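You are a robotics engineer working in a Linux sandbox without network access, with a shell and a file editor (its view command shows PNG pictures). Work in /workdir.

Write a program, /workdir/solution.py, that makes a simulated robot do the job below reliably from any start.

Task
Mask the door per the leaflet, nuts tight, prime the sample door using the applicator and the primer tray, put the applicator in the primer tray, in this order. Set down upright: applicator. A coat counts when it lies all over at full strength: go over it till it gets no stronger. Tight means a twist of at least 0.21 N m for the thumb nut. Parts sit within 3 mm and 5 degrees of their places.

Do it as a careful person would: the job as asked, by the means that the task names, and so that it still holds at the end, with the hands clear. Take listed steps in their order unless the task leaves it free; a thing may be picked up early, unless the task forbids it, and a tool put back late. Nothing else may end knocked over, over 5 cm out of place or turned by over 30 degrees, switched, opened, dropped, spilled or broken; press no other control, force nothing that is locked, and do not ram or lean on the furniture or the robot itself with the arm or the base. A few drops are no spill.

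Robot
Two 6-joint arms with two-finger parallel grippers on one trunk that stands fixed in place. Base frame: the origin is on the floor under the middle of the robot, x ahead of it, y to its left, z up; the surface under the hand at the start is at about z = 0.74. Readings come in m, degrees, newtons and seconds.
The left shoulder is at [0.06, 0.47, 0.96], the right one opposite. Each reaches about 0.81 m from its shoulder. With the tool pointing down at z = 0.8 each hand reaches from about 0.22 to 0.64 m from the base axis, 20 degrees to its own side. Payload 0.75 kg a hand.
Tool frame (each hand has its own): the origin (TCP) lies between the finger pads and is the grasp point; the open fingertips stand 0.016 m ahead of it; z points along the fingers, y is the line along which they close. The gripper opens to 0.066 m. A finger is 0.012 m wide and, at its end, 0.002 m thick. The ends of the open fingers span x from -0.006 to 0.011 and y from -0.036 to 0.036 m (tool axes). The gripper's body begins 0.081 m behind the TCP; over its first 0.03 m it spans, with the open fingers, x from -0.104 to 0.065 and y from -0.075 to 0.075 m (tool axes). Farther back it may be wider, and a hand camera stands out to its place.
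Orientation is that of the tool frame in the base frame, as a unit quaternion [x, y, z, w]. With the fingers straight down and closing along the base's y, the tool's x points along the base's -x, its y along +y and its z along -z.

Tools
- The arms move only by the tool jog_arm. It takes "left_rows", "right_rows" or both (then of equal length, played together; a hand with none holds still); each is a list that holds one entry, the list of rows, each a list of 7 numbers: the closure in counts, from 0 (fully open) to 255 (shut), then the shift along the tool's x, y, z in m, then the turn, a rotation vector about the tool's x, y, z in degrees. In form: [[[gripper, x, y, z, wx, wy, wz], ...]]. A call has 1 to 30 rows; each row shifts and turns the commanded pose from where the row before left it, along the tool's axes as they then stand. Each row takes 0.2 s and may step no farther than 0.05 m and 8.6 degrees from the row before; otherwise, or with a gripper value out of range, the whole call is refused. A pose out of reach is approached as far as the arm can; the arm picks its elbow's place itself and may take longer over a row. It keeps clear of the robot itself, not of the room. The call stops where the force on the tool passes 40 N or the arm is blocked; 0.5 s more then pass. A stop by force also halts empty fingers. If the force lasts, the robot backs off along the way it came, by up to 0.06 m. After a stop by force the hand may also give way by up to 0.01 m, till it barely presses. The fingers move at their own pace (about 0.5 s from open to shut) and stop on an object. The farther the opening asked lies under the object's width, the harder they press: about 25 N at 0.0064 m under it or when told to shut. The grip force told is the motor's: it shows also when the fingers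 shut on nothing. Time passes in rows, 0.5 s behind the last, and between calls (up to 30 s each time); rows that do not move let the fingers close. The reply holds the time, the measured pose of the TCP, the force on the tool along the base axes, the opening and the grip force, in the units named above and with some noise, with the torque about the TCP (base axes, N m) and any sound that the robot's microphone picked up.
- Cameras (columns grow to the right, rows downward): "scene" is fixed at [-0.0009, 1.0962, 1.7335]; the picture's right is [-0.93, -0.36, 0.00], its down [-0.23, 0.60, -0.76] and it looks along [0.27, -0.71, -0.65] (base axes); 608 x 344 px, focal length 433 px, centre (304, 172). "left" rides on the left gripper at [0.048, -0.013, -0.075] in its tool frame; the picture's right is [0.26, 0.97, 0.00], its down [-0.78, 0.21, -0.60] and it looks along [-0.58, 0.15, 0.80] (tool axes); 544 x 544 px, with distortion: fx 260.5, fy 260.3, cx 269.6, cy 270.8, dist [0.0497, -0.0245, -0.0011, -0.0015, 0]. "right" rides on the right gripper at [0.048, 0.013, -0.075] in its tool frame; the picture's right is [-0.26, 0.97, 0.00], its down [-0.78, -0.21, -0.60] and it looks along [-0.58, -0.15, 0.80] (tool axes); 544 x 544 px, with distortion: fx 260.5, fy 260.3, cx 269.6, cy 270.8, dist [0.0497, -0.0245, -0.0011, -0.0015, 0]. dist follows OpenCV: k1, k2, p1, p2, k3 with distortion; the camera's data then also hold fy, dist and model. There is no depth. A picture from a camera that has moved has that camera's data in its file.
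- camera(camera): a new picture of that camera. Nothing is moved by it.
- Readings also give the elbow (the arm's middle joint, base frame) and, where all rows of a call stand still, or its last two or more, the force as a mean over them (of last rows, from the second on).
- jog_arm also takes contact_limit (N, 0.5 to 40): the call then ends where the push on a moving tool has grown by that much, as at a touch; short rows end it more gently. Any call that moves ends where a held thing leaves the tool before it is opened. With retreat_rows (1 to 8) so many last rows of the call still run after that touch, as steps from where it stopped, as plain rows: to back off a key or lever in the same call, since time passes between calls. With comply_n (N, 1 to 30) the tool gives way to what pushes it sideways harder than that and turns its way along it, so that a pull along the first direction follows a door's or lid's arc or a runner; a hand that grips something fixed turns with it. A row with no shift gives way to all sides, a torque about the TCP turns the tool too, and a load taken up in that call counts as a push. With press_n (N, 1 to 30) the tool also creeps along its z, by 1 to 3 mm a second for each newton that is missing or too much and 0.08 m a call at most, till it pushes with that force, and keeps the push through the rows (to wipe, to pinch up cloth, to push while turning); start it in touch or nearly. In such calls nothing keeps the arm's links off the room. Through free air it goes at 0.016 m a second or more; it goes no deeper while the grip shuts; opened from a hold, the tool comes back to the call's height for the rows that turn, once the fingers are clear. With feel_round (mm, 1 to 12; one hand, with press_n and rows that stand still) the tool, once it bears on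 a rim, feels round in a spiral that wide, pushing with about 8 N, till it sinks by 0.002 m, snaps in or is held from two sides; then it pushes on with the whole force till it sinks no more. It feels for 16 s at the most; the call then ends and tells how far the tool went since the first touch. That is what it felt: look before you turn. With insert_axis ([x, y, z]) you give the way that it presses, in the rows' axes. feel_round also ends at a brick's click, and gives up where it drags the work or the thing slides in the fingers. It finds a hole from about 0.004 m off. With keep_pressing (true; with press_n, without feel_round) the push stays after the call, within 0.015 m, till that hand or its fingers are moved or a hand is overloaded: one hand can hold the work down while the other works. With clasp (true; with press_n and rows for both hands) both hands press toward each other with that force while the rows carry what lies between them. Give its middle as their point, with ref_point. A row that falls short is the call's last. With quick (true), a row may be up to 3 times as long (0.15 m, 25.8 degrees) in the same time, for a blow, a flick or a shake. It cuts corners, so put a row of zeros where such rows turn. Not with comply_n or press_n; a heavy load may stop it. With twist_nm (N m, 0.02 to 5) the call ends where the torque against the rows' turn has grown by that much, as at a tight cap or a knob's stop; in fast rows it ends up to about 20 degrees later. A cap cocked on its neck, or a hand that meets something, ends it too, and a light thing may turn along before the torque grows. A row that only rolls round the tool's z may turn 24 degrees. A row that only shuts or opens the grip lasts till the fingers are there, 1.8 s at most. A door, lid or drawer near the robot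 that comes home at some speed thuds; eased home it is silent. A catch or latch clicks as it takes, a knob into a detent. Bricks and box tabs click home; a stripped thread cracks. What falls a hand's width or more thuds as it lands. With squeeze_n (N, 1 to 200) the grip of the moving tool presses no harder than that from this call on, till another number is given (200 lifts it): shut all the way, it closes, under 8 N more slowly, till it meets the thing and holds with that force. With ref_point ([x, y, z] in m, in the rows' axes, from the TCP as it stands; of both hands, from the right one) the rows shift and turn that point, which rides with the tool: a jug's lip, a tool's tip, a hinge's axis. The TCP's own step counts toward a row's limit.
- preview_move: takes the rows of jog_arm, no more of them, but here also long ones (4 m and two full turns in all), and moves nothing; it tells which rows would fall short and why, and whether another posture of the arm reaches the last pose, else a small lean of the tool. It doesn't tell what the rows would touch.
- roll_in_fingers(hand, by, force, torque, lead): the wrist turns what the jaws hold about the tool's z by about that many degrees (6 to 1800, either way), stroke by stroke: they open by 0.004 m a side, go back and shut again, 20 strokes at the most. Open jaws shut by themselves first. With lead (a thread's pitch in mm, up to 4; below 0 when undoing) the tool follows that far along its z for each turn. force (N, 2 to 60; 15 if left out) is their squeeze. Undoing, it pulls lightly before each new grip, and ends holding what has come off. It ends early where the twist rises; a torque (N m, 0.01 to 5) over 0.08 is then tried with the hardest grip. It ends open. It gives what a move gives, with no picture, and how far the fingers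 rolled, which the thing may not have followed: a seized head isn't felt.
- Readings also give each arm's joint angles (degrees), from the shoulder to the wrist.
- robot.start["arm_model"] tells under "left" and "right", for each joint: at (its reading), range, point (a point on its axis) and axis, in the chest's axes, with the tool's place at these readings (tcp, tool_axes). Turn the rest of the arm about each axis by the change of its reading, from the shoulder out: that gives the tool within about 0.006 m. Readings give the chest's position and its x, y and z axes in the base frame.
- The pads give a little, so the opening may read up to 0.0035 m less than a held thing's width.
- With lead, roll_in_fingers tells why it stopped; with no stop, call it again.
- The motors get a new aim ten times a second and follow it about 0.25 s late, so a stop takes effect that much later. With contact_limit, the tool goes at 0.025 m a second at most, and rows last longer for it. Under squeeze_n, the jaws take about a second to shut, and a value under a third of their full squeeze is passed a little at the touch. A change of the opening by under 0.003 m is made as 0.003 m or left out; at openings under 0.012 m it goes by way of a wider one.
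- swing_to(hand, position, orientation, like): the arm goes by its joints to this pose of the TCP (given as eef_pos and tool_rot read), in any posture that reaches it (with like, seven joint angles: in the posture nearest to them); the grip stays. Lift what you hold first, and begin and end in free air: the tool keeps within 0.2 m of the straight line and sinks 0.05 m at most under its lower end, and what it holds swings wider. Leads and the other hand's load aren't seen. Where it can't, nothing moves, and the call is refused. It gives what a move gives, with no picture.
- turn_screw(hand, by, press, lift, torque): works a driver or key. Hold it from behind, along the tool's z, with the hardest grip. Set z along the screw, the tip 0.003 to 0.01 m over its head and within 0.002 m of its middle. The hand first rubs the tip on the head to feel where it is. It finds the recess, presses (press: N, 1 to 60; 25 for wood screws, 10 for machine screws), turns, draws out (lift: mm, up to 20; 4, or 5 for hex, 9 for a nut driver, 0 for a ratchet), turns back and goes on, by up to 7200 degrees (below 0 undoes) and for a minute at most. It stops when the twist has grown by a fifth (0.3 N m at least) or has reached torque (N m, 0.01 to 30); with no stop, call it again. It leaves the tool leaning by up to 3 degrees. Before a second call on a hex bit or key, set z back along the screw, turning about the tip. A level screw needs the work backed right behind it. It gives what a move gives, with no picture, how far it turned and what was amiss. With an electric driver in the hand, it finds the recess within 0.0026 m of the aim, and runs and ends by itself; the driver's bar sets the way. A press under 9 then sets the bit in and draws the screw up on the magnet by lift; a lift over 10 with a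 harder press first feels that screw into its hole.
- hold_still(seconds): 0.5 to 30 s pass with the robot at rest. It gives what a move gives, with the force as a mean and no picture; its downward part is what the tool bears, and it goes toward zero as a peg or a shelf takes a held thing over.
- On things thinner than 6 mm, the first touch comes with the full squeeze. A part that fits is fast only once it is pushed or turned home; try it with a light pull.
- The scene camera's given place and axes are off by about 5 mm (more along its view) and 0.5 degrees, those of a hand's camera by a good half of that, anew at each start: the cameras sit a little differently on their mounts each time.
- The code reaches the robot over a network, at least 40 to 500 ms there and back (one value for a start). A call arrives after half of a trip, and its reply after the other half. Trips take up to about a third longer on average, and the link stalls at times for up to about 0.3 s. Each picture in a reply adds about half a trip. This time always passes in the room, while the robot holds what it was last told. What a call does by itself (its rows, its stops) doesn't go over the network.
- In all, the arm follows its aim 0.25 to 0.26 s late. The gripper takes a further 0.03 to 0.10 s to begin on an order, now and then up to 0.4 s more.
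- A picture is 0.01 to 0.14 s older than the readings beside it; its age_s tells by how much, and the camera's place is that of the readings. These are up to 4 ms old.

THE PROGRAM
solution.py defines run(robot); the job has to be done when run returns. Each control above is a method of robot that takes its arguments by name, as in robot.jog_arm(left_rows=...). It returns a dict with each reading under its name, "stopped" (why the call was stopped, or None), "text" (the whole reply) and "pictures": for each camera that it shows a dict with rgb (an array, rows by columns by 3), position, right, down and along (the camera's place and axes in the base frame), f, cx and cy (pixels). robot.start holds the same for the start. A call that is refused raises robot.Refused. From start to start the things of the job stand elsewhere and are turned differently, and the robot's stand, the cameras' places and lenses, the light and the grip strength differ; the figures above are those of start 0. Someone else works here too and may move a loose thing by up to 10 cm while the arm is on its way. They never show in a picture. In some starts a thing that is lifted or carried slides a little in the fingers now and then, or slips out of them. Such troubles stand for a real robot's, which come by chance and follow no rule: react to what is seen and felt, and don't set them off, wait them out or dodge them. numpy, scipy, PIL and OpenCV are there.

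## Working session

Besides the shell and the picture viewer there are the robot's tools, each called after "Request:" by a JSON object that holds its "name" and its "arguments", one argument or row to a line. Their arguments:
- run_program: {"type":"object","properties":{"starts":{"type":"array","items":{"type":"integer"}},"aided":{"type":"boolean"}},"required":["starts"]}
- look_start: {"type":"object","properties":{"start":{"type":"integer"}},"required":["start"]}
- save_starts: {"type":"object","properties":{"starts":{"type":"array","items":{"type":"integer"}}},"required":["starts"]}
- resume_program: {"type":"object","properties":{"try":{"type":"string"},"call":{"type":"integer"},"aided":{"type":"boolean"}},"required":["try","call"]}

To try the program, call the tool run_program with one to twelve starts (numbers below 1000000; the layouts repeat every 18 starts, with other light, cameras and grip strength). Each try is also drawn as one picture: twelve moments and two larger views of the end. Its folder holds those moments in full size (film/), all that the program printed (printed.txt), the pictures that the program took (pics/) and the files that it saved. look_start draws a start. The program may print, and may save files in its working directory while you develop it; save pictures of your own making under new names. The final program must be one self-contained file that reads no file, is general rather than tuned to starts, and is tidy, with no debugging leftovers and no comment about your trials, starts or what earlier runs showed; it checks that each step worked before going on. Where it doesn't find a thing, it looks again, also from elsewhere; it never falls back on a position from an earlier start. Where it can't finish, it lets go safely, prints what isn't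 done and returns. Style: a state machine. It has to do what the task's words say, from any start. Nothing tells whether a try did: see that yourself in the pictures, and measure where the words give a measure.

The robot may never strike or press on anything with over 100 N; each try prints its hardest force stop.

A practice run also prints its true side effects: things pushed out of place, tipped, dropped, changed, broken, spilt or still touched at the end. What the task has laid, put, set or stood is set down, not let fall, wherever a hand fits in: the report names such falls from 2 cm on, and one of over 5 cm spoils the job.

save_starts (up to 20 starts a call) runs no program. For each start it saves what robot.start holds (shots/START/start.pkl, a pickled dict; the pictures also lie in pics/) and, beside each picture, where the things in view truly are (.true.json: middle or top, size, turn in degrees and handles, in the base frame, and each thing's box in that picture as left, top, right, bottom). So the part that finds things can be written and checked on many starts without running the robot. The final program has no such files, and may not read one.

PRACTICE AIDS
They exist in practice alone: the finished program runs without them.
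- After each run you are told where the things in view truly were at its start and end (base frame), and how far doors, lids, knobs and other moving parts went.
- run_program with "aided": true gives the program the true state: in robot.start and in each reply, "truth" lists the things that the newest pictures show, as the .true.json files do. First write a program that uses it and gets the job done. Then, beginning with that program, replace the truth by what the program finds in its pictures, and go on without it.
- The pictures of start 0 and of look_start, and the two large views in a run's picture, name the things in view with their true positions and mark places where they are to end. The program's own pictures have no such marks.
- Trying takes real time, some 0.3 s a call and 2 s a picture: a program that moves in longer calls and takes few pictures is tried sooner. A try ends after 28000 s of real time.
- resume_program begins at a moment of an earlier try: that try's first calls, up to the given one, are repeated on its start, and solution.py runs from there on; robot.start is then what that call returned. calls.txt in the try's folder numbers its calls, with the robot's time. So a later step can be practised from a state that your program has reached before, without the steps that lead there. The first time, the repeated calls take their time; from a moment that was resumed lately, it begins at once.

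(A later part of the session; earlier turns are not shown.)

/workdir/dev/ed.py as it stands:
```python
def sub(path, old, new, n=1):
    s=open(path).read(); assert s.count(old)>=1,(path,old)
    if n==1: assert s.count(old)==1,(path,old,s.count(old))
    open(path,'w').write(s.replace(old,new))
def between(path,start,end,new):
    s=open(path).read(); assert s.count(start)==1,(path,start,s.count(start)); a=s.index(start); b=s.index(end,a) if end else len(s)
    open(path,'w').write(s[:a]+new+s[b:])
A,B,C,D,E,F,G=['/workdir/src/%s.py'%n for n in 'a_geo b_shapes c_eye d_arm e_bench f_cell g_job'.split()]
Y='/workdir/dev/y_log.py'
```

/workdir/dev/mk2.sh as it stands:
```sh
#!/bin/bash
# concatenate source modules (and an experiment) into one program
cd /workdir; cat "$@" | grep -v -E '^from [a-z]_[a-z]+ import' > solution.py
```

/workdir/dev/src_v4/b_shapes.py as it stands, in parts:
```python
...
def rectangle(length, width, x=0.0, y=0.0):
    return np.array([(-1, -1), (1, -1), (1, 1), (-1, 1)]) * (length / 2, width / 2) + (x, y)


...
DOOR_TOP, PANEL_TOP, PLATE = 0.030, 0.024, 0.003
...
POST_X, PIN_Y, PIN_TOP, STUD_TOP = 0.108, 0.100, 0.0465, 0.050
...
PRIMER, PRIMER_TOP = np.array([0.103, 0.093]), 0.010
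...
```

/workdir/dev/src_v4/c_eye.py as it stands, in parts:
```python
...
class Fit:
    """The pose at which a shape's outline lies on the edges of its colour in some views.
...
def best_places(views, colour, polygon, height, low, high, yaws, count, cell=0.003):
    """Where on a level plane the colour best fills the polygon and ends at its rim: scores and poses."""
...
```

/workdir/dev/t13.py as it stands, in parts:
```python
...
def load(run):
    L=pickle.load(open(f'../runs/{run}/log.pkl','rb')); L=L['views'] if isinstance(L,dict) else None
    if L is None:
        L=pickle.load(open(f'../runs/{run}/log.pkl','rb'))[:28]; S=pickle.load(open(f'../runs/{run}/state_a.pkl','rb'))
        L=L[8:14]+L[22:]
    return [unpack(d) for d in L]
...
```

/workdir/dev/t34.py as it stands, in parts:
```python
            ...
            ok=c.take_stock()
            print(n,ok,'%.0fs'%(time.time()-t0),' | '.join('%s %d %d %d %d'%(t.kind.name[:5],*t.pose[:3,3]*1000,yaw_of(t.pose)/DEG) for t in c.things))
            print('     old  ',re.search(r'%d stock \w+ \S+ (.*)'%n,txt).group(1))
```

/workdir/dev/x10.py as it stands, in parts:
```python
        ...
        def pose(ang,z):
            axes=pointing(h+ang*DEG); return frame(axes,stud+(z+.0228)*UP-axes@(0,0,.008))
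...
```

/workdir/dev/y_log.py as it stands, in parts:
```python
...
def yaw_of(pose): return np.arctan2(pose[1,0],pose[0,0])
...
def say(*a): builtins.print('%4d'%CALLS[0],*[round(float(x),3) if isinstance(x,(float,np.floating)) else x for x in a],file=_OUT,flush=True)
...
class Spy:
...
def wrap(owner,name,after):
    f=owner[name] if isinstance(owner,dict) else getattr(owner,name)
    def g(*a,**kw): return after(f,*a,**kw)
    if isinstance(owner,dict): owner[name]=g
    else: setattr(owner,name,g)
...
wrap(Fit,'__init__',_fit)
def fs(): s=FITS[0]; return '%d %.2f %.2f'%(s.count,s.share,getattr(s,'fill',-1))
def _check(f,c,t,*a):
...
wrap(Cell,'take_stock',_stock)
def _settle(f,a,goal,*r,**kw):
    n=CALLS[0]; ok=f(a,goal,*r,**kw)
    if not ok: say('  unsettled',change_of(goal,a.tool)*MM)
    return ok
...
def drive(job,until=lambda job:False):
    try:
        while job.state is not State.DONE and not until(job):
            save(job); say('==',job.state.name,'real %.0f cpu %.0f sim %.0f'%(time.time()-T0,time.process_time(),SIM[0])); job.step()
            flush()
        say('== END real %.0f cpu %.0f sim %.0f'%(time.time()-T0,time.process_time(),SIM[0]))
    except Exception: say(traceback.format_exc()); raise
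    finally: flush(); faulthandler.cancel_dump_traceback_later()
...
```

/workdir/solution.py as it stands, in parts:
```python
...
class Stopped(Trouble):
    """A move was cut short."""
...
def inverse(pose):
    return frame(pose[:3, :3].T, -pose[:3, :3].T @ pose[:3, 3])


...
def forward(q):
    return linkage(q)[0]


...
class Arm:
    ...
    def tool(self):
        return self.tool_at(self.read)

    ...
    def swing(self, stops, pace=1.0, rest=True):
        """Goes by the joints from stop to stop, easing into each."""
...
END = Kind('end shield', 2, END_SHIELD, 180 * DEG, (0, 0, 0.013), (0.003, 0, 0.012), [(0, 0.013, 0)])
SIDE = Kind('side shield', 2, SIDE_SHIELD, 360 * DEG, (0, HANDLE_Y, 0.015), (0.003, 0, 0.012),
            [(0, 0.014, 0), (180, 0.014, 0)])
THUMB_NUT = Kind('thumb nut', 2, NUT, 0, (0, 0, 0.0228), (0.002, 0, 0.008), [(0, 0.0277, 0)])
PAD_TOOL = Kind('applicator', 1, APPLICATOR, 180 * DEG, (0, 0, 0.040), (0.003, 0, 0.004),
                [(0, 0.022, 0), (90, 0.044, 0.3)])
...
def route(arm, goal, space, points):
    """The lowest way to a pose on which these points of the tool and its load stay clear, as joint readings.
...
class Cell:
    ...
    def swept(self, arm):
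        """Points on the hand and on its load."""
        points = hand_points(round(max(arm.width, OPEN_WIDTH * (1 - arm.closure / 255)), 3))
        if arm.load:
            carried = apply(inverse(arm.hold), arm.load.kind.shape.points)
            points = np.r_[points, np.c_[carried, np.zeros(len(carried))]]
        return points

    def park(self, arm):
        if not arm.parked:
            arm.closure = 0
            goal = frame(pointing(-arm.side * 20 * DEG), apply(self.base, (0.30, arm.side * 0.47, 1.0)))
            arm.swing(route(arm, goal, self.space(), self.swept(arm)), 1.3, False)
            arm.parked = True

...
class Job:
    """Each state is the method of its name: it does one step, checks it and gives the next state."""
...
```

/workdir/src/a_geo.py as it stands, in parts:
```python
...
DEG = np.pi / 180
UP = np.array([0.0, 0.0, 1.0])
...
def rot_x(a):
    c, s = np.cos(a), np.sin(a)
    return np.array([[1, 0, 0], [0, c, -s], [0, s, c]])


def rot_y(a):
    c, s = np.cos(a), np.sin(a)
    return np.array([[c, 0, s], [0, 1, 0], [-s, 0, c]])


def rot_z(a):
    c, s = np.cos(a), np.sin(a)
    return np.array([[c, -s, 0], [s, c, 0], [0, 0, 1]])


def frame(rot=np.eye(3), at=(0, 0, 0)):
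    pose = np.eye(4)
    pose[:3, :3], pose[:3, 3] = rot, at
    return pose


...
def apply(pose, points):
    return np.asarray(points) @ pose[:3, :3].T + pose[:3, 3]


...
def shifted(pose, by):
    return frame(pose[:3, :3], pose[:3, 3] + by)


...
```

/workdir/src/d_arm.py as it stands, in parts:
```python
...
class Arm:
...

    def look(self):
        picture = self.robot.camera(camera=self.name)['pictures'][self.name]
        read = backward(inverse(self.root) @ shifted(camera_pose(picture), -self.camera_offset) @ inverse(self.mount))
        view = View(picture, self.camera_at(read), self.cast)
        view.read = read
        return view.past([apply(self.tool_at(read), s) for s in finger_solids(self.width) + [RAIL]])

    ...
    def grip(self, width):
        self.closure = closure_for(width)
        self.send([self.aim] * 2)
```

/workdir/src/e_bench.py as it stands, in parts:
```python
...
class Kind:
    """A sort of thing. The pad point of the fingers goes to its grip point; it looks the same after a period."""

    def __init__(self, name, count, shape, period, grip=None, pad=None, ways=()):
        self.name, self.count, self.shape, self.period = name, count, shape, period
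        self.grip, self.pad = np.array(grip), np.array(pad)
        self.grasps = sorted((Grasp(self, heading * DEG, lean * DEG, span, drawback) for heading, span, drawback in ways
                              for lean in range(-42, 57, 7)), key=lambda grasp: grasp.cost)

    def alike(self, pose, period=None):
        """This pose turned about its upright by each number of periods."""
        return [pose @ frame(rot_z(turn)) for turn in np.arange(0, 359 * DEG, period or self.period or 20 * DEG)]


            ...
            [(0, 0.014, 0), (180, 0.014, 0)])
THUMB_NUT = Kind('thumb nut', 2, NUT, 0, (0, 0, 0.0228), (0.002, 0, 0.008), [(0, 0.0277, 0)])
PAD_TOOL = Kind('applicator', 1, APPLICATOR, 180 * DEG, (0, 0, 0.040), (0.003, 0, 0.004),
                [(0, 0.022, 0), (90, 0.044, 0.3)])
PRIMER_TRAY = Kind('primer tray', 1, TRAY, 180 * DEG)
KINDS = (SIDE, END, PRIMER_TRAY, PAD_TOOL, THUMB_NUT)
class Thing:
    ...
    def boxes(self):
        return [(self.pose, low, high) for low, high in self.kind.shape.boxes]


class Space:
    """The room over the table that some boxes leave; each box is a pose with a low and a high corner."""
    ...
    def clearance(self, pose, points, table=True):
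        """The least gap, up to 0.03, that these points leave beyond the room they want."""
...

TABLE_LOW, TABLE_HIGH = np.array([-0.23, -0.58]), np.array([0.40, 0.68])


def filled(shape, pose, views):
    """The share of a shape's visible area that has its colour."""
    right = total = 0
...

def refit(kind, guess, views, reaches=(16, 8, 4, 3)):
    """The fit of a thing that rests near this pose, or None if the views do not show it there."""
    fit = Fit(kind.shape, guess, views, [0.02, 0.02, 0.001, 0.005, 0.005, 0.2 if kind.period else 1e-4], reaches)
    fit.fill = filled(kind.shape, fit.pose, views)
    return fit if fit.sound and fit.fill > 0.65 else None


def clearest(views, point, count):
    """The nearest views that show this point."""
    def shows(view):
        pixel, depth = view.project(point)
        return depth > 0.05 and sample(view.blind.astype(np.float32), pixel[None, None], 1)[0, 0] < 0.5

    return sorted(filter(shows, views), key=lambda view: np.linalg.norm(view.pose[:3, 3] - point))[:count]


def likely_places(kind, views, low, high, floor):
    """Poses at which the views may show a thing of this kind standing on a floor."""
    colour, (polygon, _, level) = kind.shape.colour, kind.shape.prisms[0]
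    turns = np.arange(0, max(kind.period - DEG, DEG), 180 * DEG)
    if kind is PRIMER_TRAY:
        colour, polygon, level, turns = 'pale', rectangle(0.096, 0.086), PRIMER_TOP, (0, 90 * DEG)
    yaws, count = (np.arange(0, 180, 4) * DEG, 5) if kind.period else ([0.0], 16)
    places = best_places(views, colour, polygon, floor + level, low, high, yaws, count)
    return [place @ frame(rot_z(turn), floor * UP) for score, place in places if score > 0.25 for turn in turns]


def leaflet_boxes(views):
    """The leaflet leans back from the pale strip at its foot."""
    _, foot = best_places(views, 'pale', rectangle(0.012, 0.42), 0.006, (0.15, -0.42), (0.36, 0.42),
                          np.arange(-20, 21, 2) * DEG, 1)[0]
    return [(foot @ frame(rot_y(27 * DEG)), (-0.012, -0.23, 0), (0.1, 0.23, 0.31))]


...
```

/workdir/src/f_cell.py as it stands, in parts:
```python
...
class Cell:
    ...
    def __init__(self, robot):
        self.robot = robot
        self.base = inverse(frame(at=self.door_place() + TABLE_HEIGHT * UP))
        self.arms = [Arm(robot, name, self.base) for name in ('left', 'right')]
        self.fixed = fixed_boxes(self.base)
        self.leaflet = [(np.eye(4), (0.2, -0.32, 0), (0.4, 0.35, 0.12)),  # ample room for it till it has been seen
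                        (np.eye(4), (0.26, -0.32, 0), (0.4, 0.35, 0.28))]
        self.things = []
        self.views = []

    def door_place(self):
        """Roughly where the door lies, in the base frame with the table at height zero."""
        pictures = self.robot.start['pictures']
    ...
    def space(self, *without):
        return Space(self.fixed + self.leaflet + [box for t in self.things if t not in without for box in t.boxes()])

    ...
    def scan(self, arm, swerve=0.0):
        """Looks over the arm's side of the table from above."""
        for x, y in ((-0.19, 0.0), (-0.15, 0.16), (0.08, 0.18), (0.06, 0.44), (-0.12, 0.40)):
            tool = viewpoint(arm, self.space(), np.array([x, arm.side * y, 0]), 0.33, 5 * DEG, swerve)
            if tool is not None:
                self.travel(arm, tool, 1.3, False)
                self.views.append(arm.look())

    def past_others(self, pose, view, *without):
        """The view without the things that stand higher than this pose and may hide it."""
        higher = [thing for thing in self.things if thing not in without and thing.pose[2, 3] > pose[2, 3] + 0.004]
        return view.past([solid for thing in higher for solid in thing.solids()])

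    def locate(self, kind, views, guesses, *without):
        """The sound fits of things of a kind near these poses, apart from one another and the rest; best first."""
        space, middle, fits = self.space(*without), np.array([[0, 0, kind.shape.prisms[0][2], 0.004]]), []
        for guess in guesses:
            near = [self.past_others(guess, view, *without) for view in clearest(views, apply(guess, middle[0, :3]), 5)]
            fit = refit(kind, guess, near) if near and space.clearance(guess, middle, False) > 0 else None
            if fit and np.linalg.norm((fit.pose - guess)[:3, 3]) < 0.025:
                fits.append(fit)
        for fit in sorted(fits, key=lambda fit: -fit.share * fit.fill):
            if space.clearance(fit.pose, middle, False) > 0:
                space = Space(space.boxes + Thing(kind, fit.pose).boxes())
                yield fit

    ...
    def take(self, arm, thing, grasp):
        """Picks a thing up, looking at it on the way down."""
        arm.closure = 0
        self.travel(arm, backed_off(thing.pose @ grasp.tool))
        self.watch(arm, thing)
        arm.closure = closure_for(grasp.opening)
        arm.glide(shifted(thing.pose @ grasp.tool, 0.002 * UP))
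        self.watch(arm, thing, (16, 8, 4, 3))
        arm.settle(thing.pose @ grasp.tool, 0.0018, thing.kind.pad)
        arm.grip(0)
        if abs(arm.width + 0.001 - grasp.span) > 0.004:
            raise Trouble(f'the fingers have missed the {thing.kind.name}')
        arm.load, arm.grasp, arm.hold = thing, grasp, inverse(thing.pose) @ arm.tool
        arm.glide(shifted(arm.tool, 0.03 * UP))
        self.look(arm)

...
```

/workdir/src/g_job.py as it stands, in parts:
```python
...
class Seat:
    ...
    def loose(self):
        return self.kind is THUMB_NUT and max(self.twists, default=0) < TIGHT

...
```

```bash
cd /workdir && cat dev/t34.py && cat dev/t16.py && cat > dev/e43.py <<'E'
import sys; sys.path.insert(0,'/workdir/dev')
from ed import *
sub(E,'''    """A sort of thing. The pad point of the fingers goes to its grip point; it looks the same after a period."""

    def __init__(self, name, count, shape, period, grip=None, pad=None, ways=()):
        self.name, self.count, self.shape, self.period = name, count, shape, period
''','''    """A sort of thing. The pad point of the fingers goes to its grip point; it looks the same after a period.

    When it falls, it may topple by one of the given turns.
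    """

    def __init__(self, name, count, shape, period, grip=None, pad=None, ways=(), topples=()):
        self.name, self.count, self.shape, self.period = name, count, shape, period
        self.rests = [np.eye(4)]
        for turn in topples:
            points = shape.points @ turn.T
            self.rests.append(frame(turn, -np.r_[points.mean(0)[:2], points[:, 2].min()]))
''')
sub(E,'''[(0, 0.0277, 0)])
''','''[(0, 0.0277, 0)], [rot_y(74 * DEG)])
''')
sub(E,'''                [(0, 0.022, 0), (90, 0.044, 0.3)])
''','''                [(0, 0.022, 0), (90, 0.044, 0.3)], [rot_x(102 * DEG), rot_y(101 * DEG)])
''')
sub(E,'''TABLE_LOW, TABLE_HIGH = np.array([-0.23, -0.58]), np.array([0.40, 0.68])
''','''TABLE_LOW, TABLE_HIGH = np.array([-0.23, -0.58]), np.array([0.40, 0.68])
FLOORS = (0, PRIMER_TOP, PANEL_TOP, DOOR_TOP + 2 * PLATE, STUD_TOP)
LEVEL, ASKEW = (0.001, 0.005, 0.005), (0.008, 0.15, 0.15)  # how far the height and the tilt of a guess may be off
CLEAR_FIT = 0.65
''')
between(E,'def refit(','def clearest(','''def refit(kind, guess, views, reaches=(16, 8, 4, 3), doubt=LEVEL):
    """The fit of a thing that rests near this pose, or None if the views do not show it there."""
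    turning = 0.2 if kind.period or guess[2, 2] < 0.9 else 1e-4
    fit = Fit(kind.shape, guess, views, [0.02, 0.02, *doubt, turning], reaches)
    fill = filled(kind.shape, fit.pose, views)
    fit.quality = fit.share * fill
    return fit if fit.sound and fill > 0.65 else None


''')
between(E,'def likely_places(','def leaflet_boxes(','''def likely_places(kind, views, rest, low=TABLE_LOW, high=TABLE_HIGH):
    """Poses at which the views may show a thing of this kind: the resting pose, shifted and turned on its level."""
    colour, points, level = kind.shape.colour, np.concatenate(kind.shape.solids), kind.shape.prisms[0][2]
    yaws, count = (np.arange(0, 180, 4) * DEG, 5) if kind.period else ([0.0], 16)
    turns = np.arange(0, max(kind.period - DEG, DEG), 180 * DEG)
    if kind is PRIMER_TRAY:
        colour, level, turns = 'pale', PRIMER_TOP, (0, 90 * DEG)
        points = np.c_[rectangle(0.096, 0.086), [level] * 4]
    if rest[2, 2] < 0.9:
        count, turns = 5, np.arange(8) * 45 * DEG
    polygon = cv2.convexHull(np.float32(apply(rest, points)[:, :2]))[:, 0]
    places = best_places(views, colour, polygon, apply(rest, level * UP)[2], low, high, yaws, count)
    return [place @ frame(rot_z(turn)) @ rest for score, place in places if score > 0.25 for turn in turns]


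''')
between(F,'    def locate(self','    def look(self','''    def locate(self, kind, views, guesses, doubt, *without):
        """The sound fits of things of a kind near these poses, apart from one another and the rest; best first."""
        def vacant(pose):
            spaces = [Space(boxes) for boxes in (taken, self.leaflet + self.fixed * int(pose[2, 3] < 0.02)) if boxes]
            return all(space.clearance(pose, np.r_[middle, 0.004][None], False) > 0 for space in spaces)

        taken = [box for thing in self.things if thing not in without for box in thing.boxes()]
        middle, fits, best = kind.shape.prisms[0][2] * UP, [], []
        for guess in filter(vacant, guesses):
            near = [self.past_others(guess, view, *without) for view in clearest(views, apply(guess, middle), 5)]
            fit = near and refit(kind, guess, near, doubt=doubt)
            if fit and np.linalg.norm((fit.pose - guess)[:3, 3]) < 0.025:
                fits.append(fit)
        for fit in sorted(fits, key=lambda fit: -fit.quality):
            if vacant(fit.pose):
                taken += Thing(kind, fit.pose).boxes()
                best.append(fit)
        return best

    def search(self, kind, hints, wanted):
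        """Finds things upright on the table or else, if their kind has been handled, wherever they may have got to."""
        guesses = hints + likely_places(kind, self.views, np.eye(4))
        fits = self.locate(kind, self.views, guesses, LEVEL)
        if kind in self.handled and sum(fit.quality > CLEAR_FIT for fit in fits) < wanted:
            for rest, floor in list(itertools.product(kind.rests, FLOORS))[1:]:
                guesses += likely_places(kind, self.views, shifted(rest, floor * UP))
            fits = self.locate(kind, self.views, guesses, ASKEW)
        return [Thing(kind, fit.pose) for fit in fits[:wanted]]

    def take_stock(self):
        """Renews the list of loose things from the views; tells whether all have been found."""
        hints = {kind: [thing.pose for thing in self.loose(kind)] for kind in KINDS}
        self.things = [thing for thing in self.things if thing.mounted]
        for kind in KINDS:
            wanted = kind.count - sum(thing.kind is kind for thing in self.things)
            if wanted:
                self.things += self.search(kind, hints[kind], wanted)
        return len(self.things) == sum(kind.count for kind in KINDS)

    def check(self, thing, view, reaches):
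        """Updates a resting thing's pose from a view; tells whether it shows there, and no better elsewhere."""
        fit = refit(thing.kind, thing.pose, [self.past_others(thing.pose, view, thing)], reaches)
        if fit and fit.quality < CLEAR_FIT:
            place = thing.pose[:2, 3]
            guesses = likely_places(thing.kind, [view], shifted(thing.pose, -np.r_[place, 0]), place - 0.25, place + 0.25)
            for rival in self.locate(thing.kind, [view], guesses, LEVEL, thing):
                if rival.count > 1.2 * fit.count and np.linalg.norm((rival.pose - fit.pose)[:3, 3]) > 0.01:
                    return False
        if fit:
            thing.pose = fit.pose
        return fit is not None

''')
sub(F,'''        self.views = []

    def door_place''','''        self.views = []
        self.handled = set()

    def door_place''')
sub(F,'''        arm.grip(0)
''','''        self.handled.add(thing.kind)
        arm.grip(0)
''')
sub(F,"((-0.19, 0.0), (-0.15, 0.16),","((0.0, 0.0), (-0.19, 0.0), (-0.15, 0.16),")
sub(Y,"getattr(s,'fill',-1)","getattr(s,'quality',-1)")
sub(Y,"'%s %d %d %d %d'%(t.kind.name[:5],*t.pose[:3,3]*1000,yaw_of(t.pose)/DEG)","'%s %d %d %d %d tilt %d'%(t.kind.name[:5],*t.pose[:3,3]*1000,yaw_of(t.pose)/DEG,np.arccos(min(1,t.pose[2,2]))/DEG)")
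sub(Y,"def _settle(",'''def _locate(f,c,k,v,g,d,*w):
    t=time.process_time(); r=f(c,k,v,g,d,*w)
    if len(v)>1: say('  locate',k.name,'askew' if d is ASKEW else '',len(g),'cpu %.0f'%(time.process_time()-t),' | '.join('%d %d %d t%d n%d q%.2f'%(*x.pose[:3,3]*1000,np.arccos(min(1,x.pose[2,2]))/DEG,x.count,x.quality) for x in r[:5]))
    return r
wrap(Cell,'locate',_locate)
def _settle(''')
E
python dev/e43.py && awk 'length>120{print FILENAME":"FNR": "length}' src/*.py
```

```text
from util import *
from g_job import *
import re
np.set_printoptions(precision=1)
K={k.name:k for k in KINDS}; MM=np.repeat([1000,1/DEG],3)
def un(d): return unpack(d).past([apply(d['tool'],RAIL)])
def cell():
    c=Cell.__new__(Cell); c.base=inverse(frame(at=(.45,.1,.74))); c.fixed=fixed_boxes(c.base)[:2]; c.leaflet=[(np.eye(4),(0.33,-0.32,0),(0.4,0.35,0.12))]; c.things=[]; return c
if __name__=='__main__':
  for run in sys.argv[1:]:
    for f in sorted(glob.glob(f'../runs/{run}*/log.pkl')):
        L=pickle.load(open(f,'rb')); txt=open(f[:-7]+'out.txt').read(); print(f); c=cell()
        for n in sorted({d['stock'] for d in L if 'stock' in d}):
            c.views=[un(d) for d in L if d.get('stock')==n]; t0=time.time(); c.leaflet=leaflet_boxes(c.views) if n<70 else c.leaflet
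            ok=c.take_stock()
            print(n,ok,'%.0fs'%(time.time()-t0),' | '.join('%s %d %d %d %d'%(t.kind.name[:5],*t.pose[:3,3]*1000,yaw_of(t.pose)/DEG) for t in c.things))
            print('     old  ',re.search(r'%d stock \w+ \S+ (.*)'%n,txt).group(1))
from util import *
from e_bench import *
K={k.name:k for k in (END,SIDE,THUMB_NUT,PAD_TOOL,PRIMER_TRAY)}
def show(d,size=520,extra=True):
    v=unpack(d); it=[]
    if d['load']: it.append((apply(d['tool']@inverse(d['hold']),np.concatenate(K[d['load']].shape.solids+[h[:,0] for h in K[d['load']].shape.marks])),(255,255,0)))
    it.append((np.concatenate([prism_edges(circle(.008,x,y,8),.03,STUD_TOP if y==0 else PIN_TOP,False)[:,0] for x in(-POST_X,POST_X) for y in(-PIN_Y,0,PIN_Y)]),(0,0,255)))
    im=v.rgb[:,:,::-1].copy()
    for P,col in it:
        px,dep=v.project(P)
        for p in px[(dep>.01)&(np.abs(px).max(1)<2000)]: cv2.circle(im,(int(p[0]*4),int(p[1]*4)),3,col,-1,cv2.LINE_AA,2)
    im=cv2.resize(im[::-1,::-1],(size,size),interpolation=cv2.INTER_AREA); cv2.putText(im,str(d['n']),(5,18),0,.6,(0,255,255)); return im
if __name__=='__main__':
    ims=[]
    for s in sys.argv[1:]:
        run,*ns=s.split(':'); L=pickle.load(open(glob.glob(f'../runs/{run}*/log.pkl')[0],'rb'))
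        if not ns: print([(d['n'],d['load']) for d in L[28:]]); continue
        ims+=[show(d) for d in L if str(d['n']) in ns]
    if ims: grid(ims,3)
src/f_cell.py:172: 122
```

```bash
cd /workdir && cat > dev/e44.py <<'E'
import sys; sys.path.insert(0,'/workdir/dev')
from ed import *
sub(F,'''            place = thing.pose[:2, 3]
            guesses = likely_places(thing.kind, [view], shifted(thing.pose, -np.r_[place, 0]), place - 0.25, place + 0.25)
''','''            place, rest = thing.pose[:2, 3], shifted(thing.pose, thing.pose[:3, 3] * (-1, -1, 0))
            guesses = likely_places(thing.kind, [view], rest, place - 0.25, place + 0.25)
''')
E
python dev/e44.py; cat > dev/z_drop.py <<'E'
from y_log import *
RNG=[None]; PLAN={}; HOV={}
def _hover(f,c,a,pose,height):
    k=a.load.kind; HOV[k]=HOV.get(k,0)+1
    when=PLAN.get((k,HOV[k]))
    if when is None: return f(c,a,pose,height)
    if when>=1: f(c,a,pose,height)
    else:
        for o in c.arms:
            if o is not a: c.park(o)
        stops=route(a,shifted(pose@a.hold,(height+0.015)*UP),c.space(a.load),c.swept(a))
        pts=[a.read]+stops; j=int(np.argmax([np.linalg.norm((forward(p)-forward(q))[:3,3]) for p,q in zip(pts,pts[1:])]))
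        a.swing(stops[:j]+[pts[j]+when*(pts[j+1]-pts[j])],rest=False)
    say('DROP',k.name,when,'at',(a.tool@inverse(a.hold))[:3,3]*1000)
    a.grip(a.grasp.span+0.008); a.grip(0)
    raise Stopped('injected drop')
wrap(Cell,'hover',_hover)
wrap(G,'run_down',lambda f,c,n:0.3)
def run(robot):
    r=np.random.default_rng(int(abs(sum(robot.start['left_joint angles'])+robot.start['right_contact_force'][0]*77)*1000))
    for k,n in((END,2),(SIDE,2),(THUMB_NUT,2),(PAD_TOOL,3)):
        PLAN[k,int(r.integers(1,n+1))]=1.0 if r.random()<0.5 else round(r.uniform(0.3,1),2)
    say('plan',{(k.name,n):w for (k,n),w in PLAN.items()})
    drive(Job(Spy(robot)))
E
cd dev && PYTHONPATH=../src python t34.py 028_start57 028_start63 2>&1 | cut -c1-250; cd ..; dev/mk2.sh src/[a-g]_*.py dev/y_log.py dev/z_drop.py; cp solution.py /tmp/s.py; cd /tmp && python -c "import s" ; rm -f /tmp/out.txt
```

```text
Traceback (most recent call last):
  File "/workdir/dev/t34.py", line 1, in <module>
    from util import *
  File "/workdir/dev/util.py", line 2, in <module>
    from d_arm import *
  File "/workdir/src/d_arm.py", line 1, in <module>
    from c_eye import *
  File "/workdir/src/c_eye.py", line 1, in <module>
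    from b_shapes import *
  File "/workdir/src/b_shapes.py", line 1, in <module>
    from a_geo import *
  File "/workdir/src/a_geo.py", line 12, in <module>
    import cv2
ModuleNotFoundError: No module named 'cv2'
```

```bash
cd /workdir/dev && head -3 util.py; sed -i 's/c.things=\[\]; return c/c.things=[]; c.handled=set(); return c/; s/^import re/import re\ndef yaw_of(p): return np.arctan2(p[1,0],p[0,0])/' t34.py; python t34.py 028_start57 028_start63 2>&1 | cut -c1-250
```

```text
import sys,glob,pickle,time; sys.path.insert(0,'/workdir/src')
from d_arm import *
np.set_printoptions(precision=3,suppress=True,linewidth=170)
../runs/028_start57/log.pkl
64 True 15s side  -29 492 0 27 | side  30 291 0 0 | end s 0 -194 0 0 | end s 66 188 0 4 | prime 217 -278 0 101 | appli 15 -524 0 97 | thumb -61 -483 0 0 | thumb -25 -282 0 0
     old   side  -29 492 0 27 | side  30 291 0 0 | end s 0 -194 0 0 | end s 66 188 0 4 | prime 217 -278 0 101 | appli 15 -524 0 97 | thumb -61 -483 0 0 | thumb -25 -282 0 0
428 False 6s prime 218 -278 0 101 | appli -43 -531 0 97
     old   prime 218 -278 0 101 | appli -43 -531 0 97
../runs/028_start63/log.pkl
64 True 15s side  11 442 0 1 | side  113 323 0 0 | end s -151 -331 0 91 | end s 27 208 0 163 | prime 91 -385 0 72 | appli -51 -198 0 72 | thumb -15 -321 0 0 | thumb -72 -300 0 0
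     old   side  11 442 0 1 | side  113 323 0 0 | end s -151 -331 0 91 | end s 27 208 0 163 | prime 91 -385 0 72 | appli -51 -198 0 72 | thumb -15 -321 0 0 | thumb -72 -300 0 0
209 False 8s prime 92 -385 -1 73 | appli -50 -198 0 72 | thumb -127 -241 1 0
     old   prime 92 -385 -1 72 | appli -50 -198 0 72 | thumb -127 -241 1 0
```

Request:
{"name": "run_program", "arguments": {
  "starts": [78,79,80,81,82,83,84,85,86,87,88,89]
}}

```text
start 78: the program ran to its end; ended at 590 s after 245 calls; force stops 0; side effects: none; picture: runs/030_start78/film.png
truly, at the start (base frame, m): end shield middle [0.433, 0.186, 0.75], turned -90.0 degrees; side shield middle [0.416, 0.311, 0.751], turned -164.0 degrees; end shield middle [0.489, -0.215, 0.75], turned -92.0 degrees; side shield middle [0.457, 0.487, 0.751], turned -23.0 degrees; thumb nut middle [0.275, -0.035, 0.754], turned -79.0 degrees; thumb nut middle [0.319, -0.178, 0.754], turned 54.0 degrees; applicator middle [0.372, -0.415, 0.769], turned 8.0 degrees; sample door middle [0.445, -0.02, 0.761], turned -90.0 degrees; primer tray middle [0.742, -0.313, 0.749], turned -95.0 degrees; mask tray top [0.742, -0.313, 0.744], turned -95.0 degrees; leaflet middle [0.71, 0.089, 0.873], turned -81.0 degrees
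truly, at the end (base frame, m): end shield middle [0.404, 0.207, 0.75], turned 90.0 degrees; side shield middle [0.416, 0.311, 0.751], turned -164.0 degrees; end shield middle [0.489, -0.215, 0.75], turned -92.0 degrees; side shield middle [0.457, 0.487, 0.751], turned -23.0 degrees; thumb nut middle [0.319, -0.178, 0.754], turned 54.0 degrees; applicator middle [0.372, -0.415, 0.769], turned 8.0 degrees; sample door middle [0.445, -0.02, 0.761], turned -90.0 degrees; primer tray middle [0.742, -0.313, 0.749], turned -95.0 degrees; mask tray top [0.742, -0.313, 0.744], turned -95.0 degrees
mount: injected drop
mount: the end shield is not where it was
mount: the fingers have missed the end shield
mount: the fingers have missed the end shield
mount: the fingers have missed the end shield
mount: the fingers have missed the end shield
not done: putting on the left end shield
not done: putting on the right end shield
not done: putting on the far side shield
not done: putting on the near side shield
not done: putting on the far thumb nut
not done: putting on the near thumb nut
not done: tightening the far thumb nut
not done: tightening the near thumb nut
not done: priming the door
not done: putting the applicator in the tray

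start 79: the program ran to its end; ended at 1064 s after 461 calls; force stops 0; side effects: none; picture: runs/030_start79/film.png
truly, at the start (base frame, m): end shield middle [0.483, 0.262, 0.75], turned -91.0 degrees; side shield middle [0.49, 0.371, 0.751], turned -5.0 degrees; end shield middle [0.44, -0.104, 0.75], turned -90.0 degrees; side shield middle [0.498, 0.532, 0.751], turned -8.0 degrees; thumb nut middle [0.372, -0.303, 0.754], turned -108.0 degrees; thumb nut middle [0.312, -0.275, 0.754], turned 54.0 degrees; applicator middle [0.452, -0.185, 0.769], turned -6.0 degrees; sample door middle [0.445, 0.08, 0.761], turned -90.0 degrees; primer tray middle [0.551, -0.314, 0.749], turned -115.0 degrees; mask tray top [0.551, -0.314, 0.744], turned -115.0 degrees
truly, at the end (base frame, m): end shield middle [0.445, 0.18, 0.781], turned -90.0 degrees; side shield middle [0.529, 0.079, 0.781], turned -90.0 degrees; end shield middle [0.445, -0.02, 0.781], turned -90.0 degrees; side shield middle [0.362, 0.079, 0.781], turned 90.0 degrees; thumb nut middle [0.553, 0.08, 0.798], turned 53.0 degrees; thumb nut middle [0.337, 0.08, 0.798], turned -30.0 degrees; applicator middle [0.551, -0.313, 0.779], turned 80.0 degrees; sample door middle [0.445, 0.08, 0.761], turned -90.0 degrees; primer tray middle [0.551, -0.314, 0.749], turned -115.0 degrees; mask tray top [0.551, -0.314, 0.744], turned -115.0 degrees
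mount: injected drop
mount: injected drop
mount: injected drop
the far thumb nut is down and resists with 0.30 N m
the near thumb nut is down and resists with 0.30 N m
wipe: injected drop

start 80: the program ran to its end; ended at 1160 s after 506 calls; force stops 3, the hardest at 40 N; side effects: none; picture: runs/030_start80/film.png
truly, at the start (base frame, m): end shield middle [0.58, 0.229, 0.75], turned -92.0 degrees; side shield middle [0.443, 0.337, 0.751], turned 8.0 degrees; end shield middle [0.478, -0.176, 0.75], turned -82.0 degrees; side shield middle [0.514, 0.522, 0.751], turned -176.0 degrees; thumb nut middle [0.404, -0.412, 0.754], turned -160.0 degrees; thumb nut middle [0.462, -0.271, 0.754], turned -46.0 degrees; applicator middle [0.497, -0.4, 0.769], turned -87.0 degrees; sample door middle [0.495, 0.03, 0.761], turned -90.0 degrees; primer tray middle [0.655, -0.4, 0.749], turned 41.0 degrees; mask tray top [0.655, -0.4, 0.744], turned 41.0 degrees
truly, at the end (base frame, m): end shield middle [0.495, 0.129, 0.781], turned -90.0 degrees; side shield middle [0.578, 0.031, 0.781], turned -90.0 degrees; end shield middle [0.494, -0.07, 0.781], turned -90.0 degrees; side shield middle [0.412, 0.03, 0.781], turned 90.0 degrees; thumb nut middle [0.387, 0.03, 0.798], turned 3.0 degrees; thumb nut middle [0.603, 0.03, 0.798], turned 31.0 degrees; applicator middle [0.659, -0.399, 0.779], turned -139.0 degrees; sample door middle [0.495, 0.03, 0.761], turned -90.0 degrees; primer tray middle [0.655, -0.4, 0.749], turned 41.0 degrees; mask tray top [0.655, -0.4, 0.744], turned 41.0 degrees
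mount: injected drop
mount: the end shield is not where it was
mount: injected drop
mount: injected drop
the far thumb nut is down and resists with 0.30 N m
the near thumb nut is down and resists with 0.30 N m
wipe: injected drop

start 81: the program ran to its end; ended at 1121 s after 530 calls; force stops 0; side effects: none; picture: runs/030_start81/film.png
truly, at the start (base frame, m): end shield middle [0.472, 0.288, 0.75], turned -107.0 degrees; side shield middle [0.558, 0.403, 0.751], turned 0.0 degrees; end shield middle [0.294, -0.251, 0.75], turned -179.0 degrees; side shield middle [0.456, 0.522, 0.751], turned 1.0 degrees; thumb nut middle [0.373, -0.22, 0.754], turned 160.0 degrees; thumb nut middle [0.429, -0.241, 0.754], turned -79.0 degrees; applicator middle [0.394, -0.119, 0.769], turned 72.0 degrees; sample door middle [0.445, 0.08, 0.761], turned -90.0 degrees; primer tray middle [0.536, -0.305, 0.749], turned 73.0 degrees; mask tray top [0.536, -0.305, 0.744], turned 73.0 degrees
truly, at the end (base frame, m): end shield middle [0.445, 0.18, 0.781], turned -90.0 degrees; side shield middle [0.529, 0.08, 0.781], turned -90.0 degrees; end shield middle [0.445, -0.02, 0.781], turned -90.0 degrees; side shield middle [0.361, 0.079, 0.781], turned 90.0 degrees; thumb nut middle [0.337, 0.08, 0.798], turned 78.0 degrees; thumb nut middle [0.553, 0.08, 0.798], turned 92.0 degrees; applicator middle [0.538, -0.305, 0.779], turned 88.0 degrees; sample door middle [0.445, 0.08, 0.761], turned -90.0 degrees; primer tray middle [0.537, -0.305, 0.749], turned 73.0 degrees; mask tray top [0.537, -0.305, 0.744], turned 73.0 degrees
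mount: the end shield is not where it was
mount: injected drop
mount: injected drop
mount: injected drop
the far thumb nut is down and resists with 0.30 N m
the near thumb nut is down and resists with 0.30 N m
wipe: injected drop

start 82: the program ran to its end; ended at 1053 s after 393 calls; force stops 0; side effects: none; picture: runs/030_start82/film.png
truly, at the start (base frame, m): end shield middle [0.384, 0.291, 0.75], turned -90.0 degrees; side shield middle [0.465, 0.384, 0.751], turned -1.0 degrees; end shield middle [0.422, -0.128, 0.75], turned -89.0 degrees; side shield middle [0.457, 0.526, 0.751], turned -22.0 degrees; thumb nut middle [0.31, -0.056, 0.754], turned 17.0 degrees; thumb nut middle [0.6, -0.228, 0.754], turned -94.0 degrees; applicator middle [0.318, -0.241, 0.769], turned 140.0 degrees; sample door middle [0.445, 0.08, 0.761], turned -90.0 degrees; primer tray middle [0.508, -0.232, 0.749], turned 93.0 degrees; mask tray top [0.508, -0.232, 0.744], turned 93.0 degrees; leaflet middle [0.714, 0.178, 0.873], turned -91.0 degrees
truly, at the end (base frame, m): end shield middle [0.446, 0.18, 0.781], turned -90.0 degrees; side shield middle [0.529, 0.08, 0.781], turned -90.0 degrees; end shield middle [0.444, -0.02, 0.781], turned -90.0 degrees; side shield middle [0.362, 0.079, 0.781], turned 90.0 degrees; thumb nut middle [0.6, -0.228, 0.754], turned -94.0 degrees; applicator middle [0.318, -0.241, 0.769], turned 140.0 degrees; sample door middle [0.445, 0.08, 0.761], turned -90.0 degrees; primer tray middle [0.508, -0.232, 0.749], turned 93.0 degrees; mask tray top [0.508, -0.232, 0.744], turned 93.0 degrees
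mount: injected drop
mount: injected drop
mount: injected drop
mount: the thumb nut is not where it was
mount: the thumb nut is not where it was
mount: the thumb nut is not where it was
mount: the thumb nut is not where it was
mount: the thumb nut is not where it was
not done: putting on the far thumb nut
not done: putting on the near thumb nut
not done: tightening the far thumb nut
not done: tightening the near thumb nut
not done: priming the door
not done: putting the applicator in the tray

start 83: the program ran to its end; ended at 1205 s after 508 calls; force stops 2, the hardest at 40 N; side effects: mask pad was dropped, not set down; applicator was let fall 6 cm into its place; picture: runs/030_start83/film.png
truly, at the start (base frame, m): end shield middle [0.5, 0.224, 0.75], turned -97.0 degrees; side shield middle [0.552, 0.328, 0.751], turned 2.0 degrees; end shield middle [0.461, -0.17, 0.75], turned -101.0 degrees; side shield middle [0.584, 0.53, 0.751], turned -2.0 degrees; thumb nut middle [0.603, -0.262, 0.754], turned 112.0 degrees; thumb nut middle [0.607, -0.382, 0.754], turned 3.0 degrees; applicator middle [0.362, -0.284, 0.769], turned -123.0 degrees; sample door middle [0.495, 0.03, 0.761], turned -90.0 degrees; primer tray middle [0.489, -0.316, 0.749], turned 88.0 degrees; mask tray top [0.489, -0.316, 0.744], turned 88.0 degrees
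truly, at the end (base frame, m): end shield middle [0.495, 0.13, 0.781], turned -90.0 degrees; side shield middle [0.578, 0.03, 0.781], turned -90.0 degrees; end shield middle [0.494, -0.071, 0.781], turned -90.0 degrees; side shield middle [0.412, 0.029, 0.781], turned 90.0 degrees; thumb nut middle [0.387, 0.03, 0.798], turned 88.0 degrees; applicator middle [0.566, -0.272, 0.757], turned -175.0 degrees; sample door middle [0.495, 0.03, 0.761], turned -90.0 degrees; primer tray middle [0.489, -0.316, 0.749], turned 88.0 degrees; mask tray top [0.489, -0.316, 0.744], turned 88.0 degrees
calibrate: the right hand has not seen the door often enough
mount: injected drop
mount: injected drop
mount: injected drop
the far thumb nut is down and resists with 0.30 N m
the near thumb nut is down and resists with 0.30 N m
wipe: injected drop
wipe: the applicator cannot be brought to its place
wipe: the applicator cannot be brought to its place
wipe: the applicator cannot be brought to its place
wipe: the applicator cannot be brought to its place
wipe: the applicator cannot be brought to its place
not done: priming the door
not done: putting the applicator in the tray

start 84: the program ran to its end; ended at 1086 s after 445 calls; force stops 0; side effects: none; picture: runs/030_start84/film.png
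truly, at the start (base frame, m): end shield middle [0.459, 0.318, 0.75], turned -94.0 degrees; side shield middle [0.477, 0.415, 0.751], turned 4.0 degrees; end shield middle [0.448, -0.094, 0.75], turned -90.0 degrees; side shield middle [0.496, 0.605, 0.751], turned 50.0 degrees; thumb nut middle [0.274, 0.035, 0.754], turned -19.0 degrees; thumb nut middle [0.327, -0.023, 0.754], turned -165.0 degrees; applicator middle [0.352, -0.206, 0.769], turned 38.0 degrees; sample door middle [0.445, 0.13, 0.761], turned -90.0 degrees; primer tray middle [0.431, -0.313, 0.749], turned 91.0 degrees; mask tray top [0.431, -0.313, 0.744], turned 91.0 degrees
truly, at the end (base frame, m): end shield middle [0.445, 0.229, 0.781], turned -90.0 degrees; side shield middle [0.362, 0.129, 0.781], turned 90.0 degrees; end shield middle [0.446, 0.03, 0.781], turned -90.0 degrees; side shield middle [0.528, 0.13, 0.781], turned -90.0 degrees; thumb nut middle [0.373, 0.054, 0.79], turned 21.0 degrees; applicator middle [0.352, -0.206, 0.769], turned 38.0 degrees; sample door middle [0.445, 0.13, 0.761], turned -90.0 degrees; primer tray middle [0.431, -0.313, 0.749], turned 91.0 degrees; mask tray top [0.431, -0.313, 0.744], turned 91.0 degrees
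mount: injected drop
mount: injected drop
mount: injected drop
mount: the thumb nut is not where it was
mount: the thumb nut is not where it was
mount: the thumb nut is not where it was
mount: the thumb nut is not where it was
mount: the thumb nut is not where it was
mount: the thumb nut is not where it was
not done: putting on the near thumb nut
not done: tightening the far thumb nut
not done: tightening the near thumb nut
not done: priming the door
not done: putting the applicator in the tray

start 85: the program ran to its end; ended at 1270 s after 473 calls; force stops 1, the hardest at 40 N; side effects: none; picture: runs/030_start85/film.png
truly, at the start (base frame, m): end shield middle [0.434, 0.273, 0.75], turned 81.0 degrees; side shield middle [0.414, 0.38, 0.751], turned -2.0 degrees; end shield middle [0.428, -0.134, 0.75], turned -96.0 degrees; side shield middle [0.403, 0.553, 0.751], turned -34.0 degrees; thumb nut middle [0.27, -0.325, 0.754], turned 170.0 degrees; thumb nut middle [0.534, -0.212, 0.754], turned -130.0 degrees; applicator middle [0.544, -0.316, 0.769], turned 135.0 degrees; sample door middle [0.445, 0.08, 0.761], turned -90.0 degrees; primer tray middle [0.407, -0.361, 0.749], turned 106.0 degrees; mask tray top [0.407, -0.361, 0.744], turned 106.0 degrees; leaflet middle [0.715, 0.092, 0.873], turned -81.0 degrees
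truly, at the end (base frame, m): end shield middle [0.444, 0.18, 0.781], turned 90.0 degrees; side shield middle [0.362, 0.079, 0.781], turned 90.0 degrees; end shield middle [0.444, -0.02, 0.781], turned -90.0 degrees; side shield middle [0.528, 0.08, 0.781], turned -90.0 degrees; thumb nut middle [0.337, 0.08, 0.798], turned 53.0 degrees; thumb nut middle [0.553, 0.08, 0.798], turned 55.0 degrees; applicator middle [0.409, -0.361, 0.779], turned 91.0 degrees; sample door middle [0.445, 0.08, 0.761], turned -90.0 degrees; primer tray middle [0.408, -0.361, 0.749], turned 106.0 degrees; mask tray top [0.408, -0.361, 0.744], turned 106.0 degrees
mount: injected drop
mount: injected drop
mount: injected drop
recover: the right arm was stopped: stopped in row 4 (right hand): the force on the tool passed its limit at 40 N (the readings are from after the stop); the commanded pose is now the measured one
the far thumb nut is down and resists with 0.30 N m
the near thumb nut is down and resists with 0.30 N m
wipe: injected drop

start 86: the program ran to its end; ended at 1257 s after 594 calls; force stops 0; side effects: none; picture: runs/030_start86/film.png
truly, at the start (base frame, m): end shield middle [0.415, 0.309, 0.75], turned -88.0 degrees; side shield middle [0.423, 0.408, 0.751], turned 2.0 degrees; end shield middle [0.506, -0.125, 0.75], turned -93.0 degrees; side shield middle [0.477, 0.595, 0.751], turned -57.0 degrees; thumb nut middle [0.467, -0.269, 0.754], turned 73.0 degrees; thumb nut middle [0.472, -0.359, 0.754], turned 159.0 degrees; applicator middle [0.308, -0.162, 0.769], turned -87.0 degrees; sample door middle [0.445, 0.13, 0.761], turned -90.0 degrees; primer tray middle [0.625, -0.27, 0.749], turned -79.0 degrees; mask tray top [0.625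, -0.27, 0.744], turned -79.0 degrees
truly, at the end (base frame, m): end shield middle [0.444, 0.23, 0.781], turned -90.0 degrees; side shield middle [0.361, 0.129, 0.781], turned 90.0 degrees; end shield middle [0.445, 0.03, 0.781], turned -90.0 degrees; side shield middle [0.528, 0.13, 0.781], turned -90.0 degrees; thumb nut middle [0.553, 0.13, 0.798], turned -65.0 degrees; thumb nut middle [0.337, 0.13, 0.798], turned -78.0 degrees; applicator middle [0.628, -0.27, 0.779], turned 161.0 degrees; sample door middle [0.445, 0.13, 0.761], turned -90.0 degrees; primer tray middle [0.625, -0.27, 0.749], turned -79.0 degrees; mask tray top [0.625, -0.27, 0.744], turned -79.0 degrees
mount: the left arm was stopped: stopped in row 6 (left hand): the held thing left the tool; the commanded pose is now the measured one
mount: injected drop
mount: injected drop
mount: injected drop
mount: the thumb nut cannot be brought to its place
mount: the thumb nut cannot be brought to its place
mount: the thumb nut cannot be brought to its place
the far thumb nut is down and resists with 0.30 N m
the near thumb nut is down and resists with 0.30 N m
wipe: injected drop

start 87: the program ran to its end; ended at 1008 s after 454 calls; force stops 0; side effects: none; picture: runs/030_start87/film.png
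truly, at the start (base frame, m): end shield middle [0.401, 0.278, 0.75], turned -89.0 degrees; side shield middle [0.367, 0.363, 0.751], turned -2.0 degrees; end shield middle [0.424, -0.203, 0.75], turned 2.0 degrees; side shield middle [0.456, 0.532, 0.751], turned 21.0 degrees; thumb nut middle [0.32, -0.265, 0.754], turned -144.0 degrees; thumb nut middle [0.344, -0.195, 0.754], turned -19.0 degrees; applicator middle [0.32, -0.406, 0.769], turned 94.0 degrees; sample door middle [0.395, 0.08, 0.761], turned -90.0 degrees; primer tray middle [0.552, -0.225, 0.749], turned 170.0 degrees; mask tray top [0.552, -0.225, 0.744], turned 170.0 degrees
truly, at the end (base frame, m): end shield middle [0.395, 0.179, 0.781], turned -90.0 degrees; side shield middle [0.312, 0.079, 0.781], turned 90.0 degrees; end shield middle [0.396, -0.02, 0.781], turned 90.0 degrees; side shield middle [0.479, 0.079, 0.781], turned -90.0 degrees; thumb nut middle [0.287, 0.08, 0.798], turned 15.0 degrees; thumb nut middle [0.503, 0.08, 0.798], turned 59.0 degrees; applicator middle [0.554, -0.223, 0.779], turned -100.0 degrees; sample door middle [0.395, 0.08, 0.761], turned -90.0 degrees; primer tray middle [0.552, -0.225, 0.749], turned 170.0 degrees; mask tray top [0.552, -0.225, 0.744], turned 170.0 degrees
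mount: injected drop
mount: injected drop
mount: injected drop
the far thumb nut is down and resists with 0.30 N m
the near thumb nut is down and resists with 0.30 N m
dip: injected drop

start 88: the program ran to its end; ended at 1023 s after 409 calls; force stops 0; side effects: none; picture: runs/030_start88/film.png
truly, at the start (base frame, m): end shield middle [0.378, 0.206, 0.75], turned 97.0 degrees; side shield middle [0.426, 0.313, 0.751], turned 4.0 degrees; end shield middle [0.425, -0.162, 0.75], turned -84.0 degrees; side shield middle [0.392, 0.498, 0.751], turned 47.0 degrees; thumb nut middle [0.388, -0.273, 0.754], turned 26.0 degrees; thumb nut middle [0.348, -0.398, 0.754], turned 167.0 degrees; applicator middle [0.24, -0.158, 0.769], turned -26.0 degrees; sample door middle [0.395, 0.03, 0.761], turned -90.0 degrees; primer tray middle [0.499, -0.289, 0.749], turned -117.0 degrees; mask tray top [0.499, -0.289, 0.744], turned -117.0 degrees; leaflet middle [0.694, 0.044, 0.873], turned -96.0 degrees
truly, at the end (base frame, m): end shield middle [0.395, 0.13, 0.781], turned 90.0 degrees; side shield middle [0.312, 0.029, 0.781], turned 90.0 degrees; end shield middle [0.395, -0.07, 0.781], turned -90.0 degrees; side shield middle [0.479, 0.03, 0.781], turned -90.0 degrees; thumb nut middle [0.503, 0.03, 0.798], turned 123.0 degrees; thumb nut middle [0.283, 0.027, 0.798], turned 92.0 degrees; applicator middle [0.24, -0.158, 0.769], turned -26.0 degrees; sample door middle [0.395, 0.03, 0.761], turned -90.0 degrees; primer tray middle [0.499, -0.289, 0.749], turned -117.0 degrees; mask tray top [0.499, -0.289, 0.744], turned -117.0 degrees
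mount: injected drop
mount: injected drop
mount: injected drop
mount: the thumb nut cannot be brought to its place
mount: the thumb nut cannot be brought to its place
mount: the thumb nut cannot be brought to its place
mount: the thumb nut cannot be brought to its place
mount: the thumb nut cannot be brought to its place
not done: putting on the near thumb nut
not done: tightening the far thumb nut
not done: tightening the near thumb nut
not done: priming the door
not done: putting the applicator in the tray

start 89: the program ran to its end; ended at 1067 s after 421 calls; force stops 0; side effects: none; picture: runs/030_start89/film.png
truly, at the start (base frame, m): end shield middle [0.516, 0.278, 0.75], turned -94.0 degrees; side shield middle [0.471, 0.368, 0.751], turned 2.0 degrees; end shield middle [0.49, -0.115, 0.75], turned -93.0 degrees; side shield middle [0.476, 0.553, 0.751], turned -54.0 degrees; thumb nut middle [0.302, 0.048, 0.754], turned -104.0 degrees; thumb nut middle [0.525, -0.398, 0.754], turned 11.0 degrees; applicator middle [0.325, -0.203, 0.769], turned 77.0 degrees; sample door middle [0.495, 0.08, 0.761], turned -90.0 degrees; primer tray middle [0.625, -0.232, 0.749], turned -90.0 degrees; mask tray top [0.625, -0.232, 0.744], turned -90.0 degrees
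truly, at the end (base frame, m): end shield middle [0.495, 0.18, 0.781], turned -90.0 degrees; side shield middle [0.411, 0.079, 0.781], turned 90.0 degrees; end shield middle [0.495, -0.019, 0.781], turned -90.0 degrees; side shield middle [0.579, 0.08, 0.781], turned -90.0 degrees; thumb nut middle [0.603, 0.08, 0.798], turned -24.0 degrees; thumb nut middle [0.445, 0.002, 0.79], turned -7.0 degrees; applicator middle [0.325, -0.203, 0.769], turned 77.0 degrees; sample door middle [0.495, 0.08, 0.761], turned -90.0 degrees; primer tray middle [0.625, -0.232, 0.749], turned -90.0 degrees; mask tray top [0.625, -0.232, 0.744], turned -90.0 degrees
mount: injected drop
mount: injected drop
mount: injected drop
mount: the thumb nut is not where it was
mount: the thumb nut is not where it was
mount: the thumb nut is not where it was
mount: the thumb nut is not where it was
mount: the thumb nut is not where it was
not done: putting on the near thumb nut
not done: tightening the far thumb nut
not done: tightening the near thumb nut
not done: priming the door
not done: putting the applicator in the tray
```

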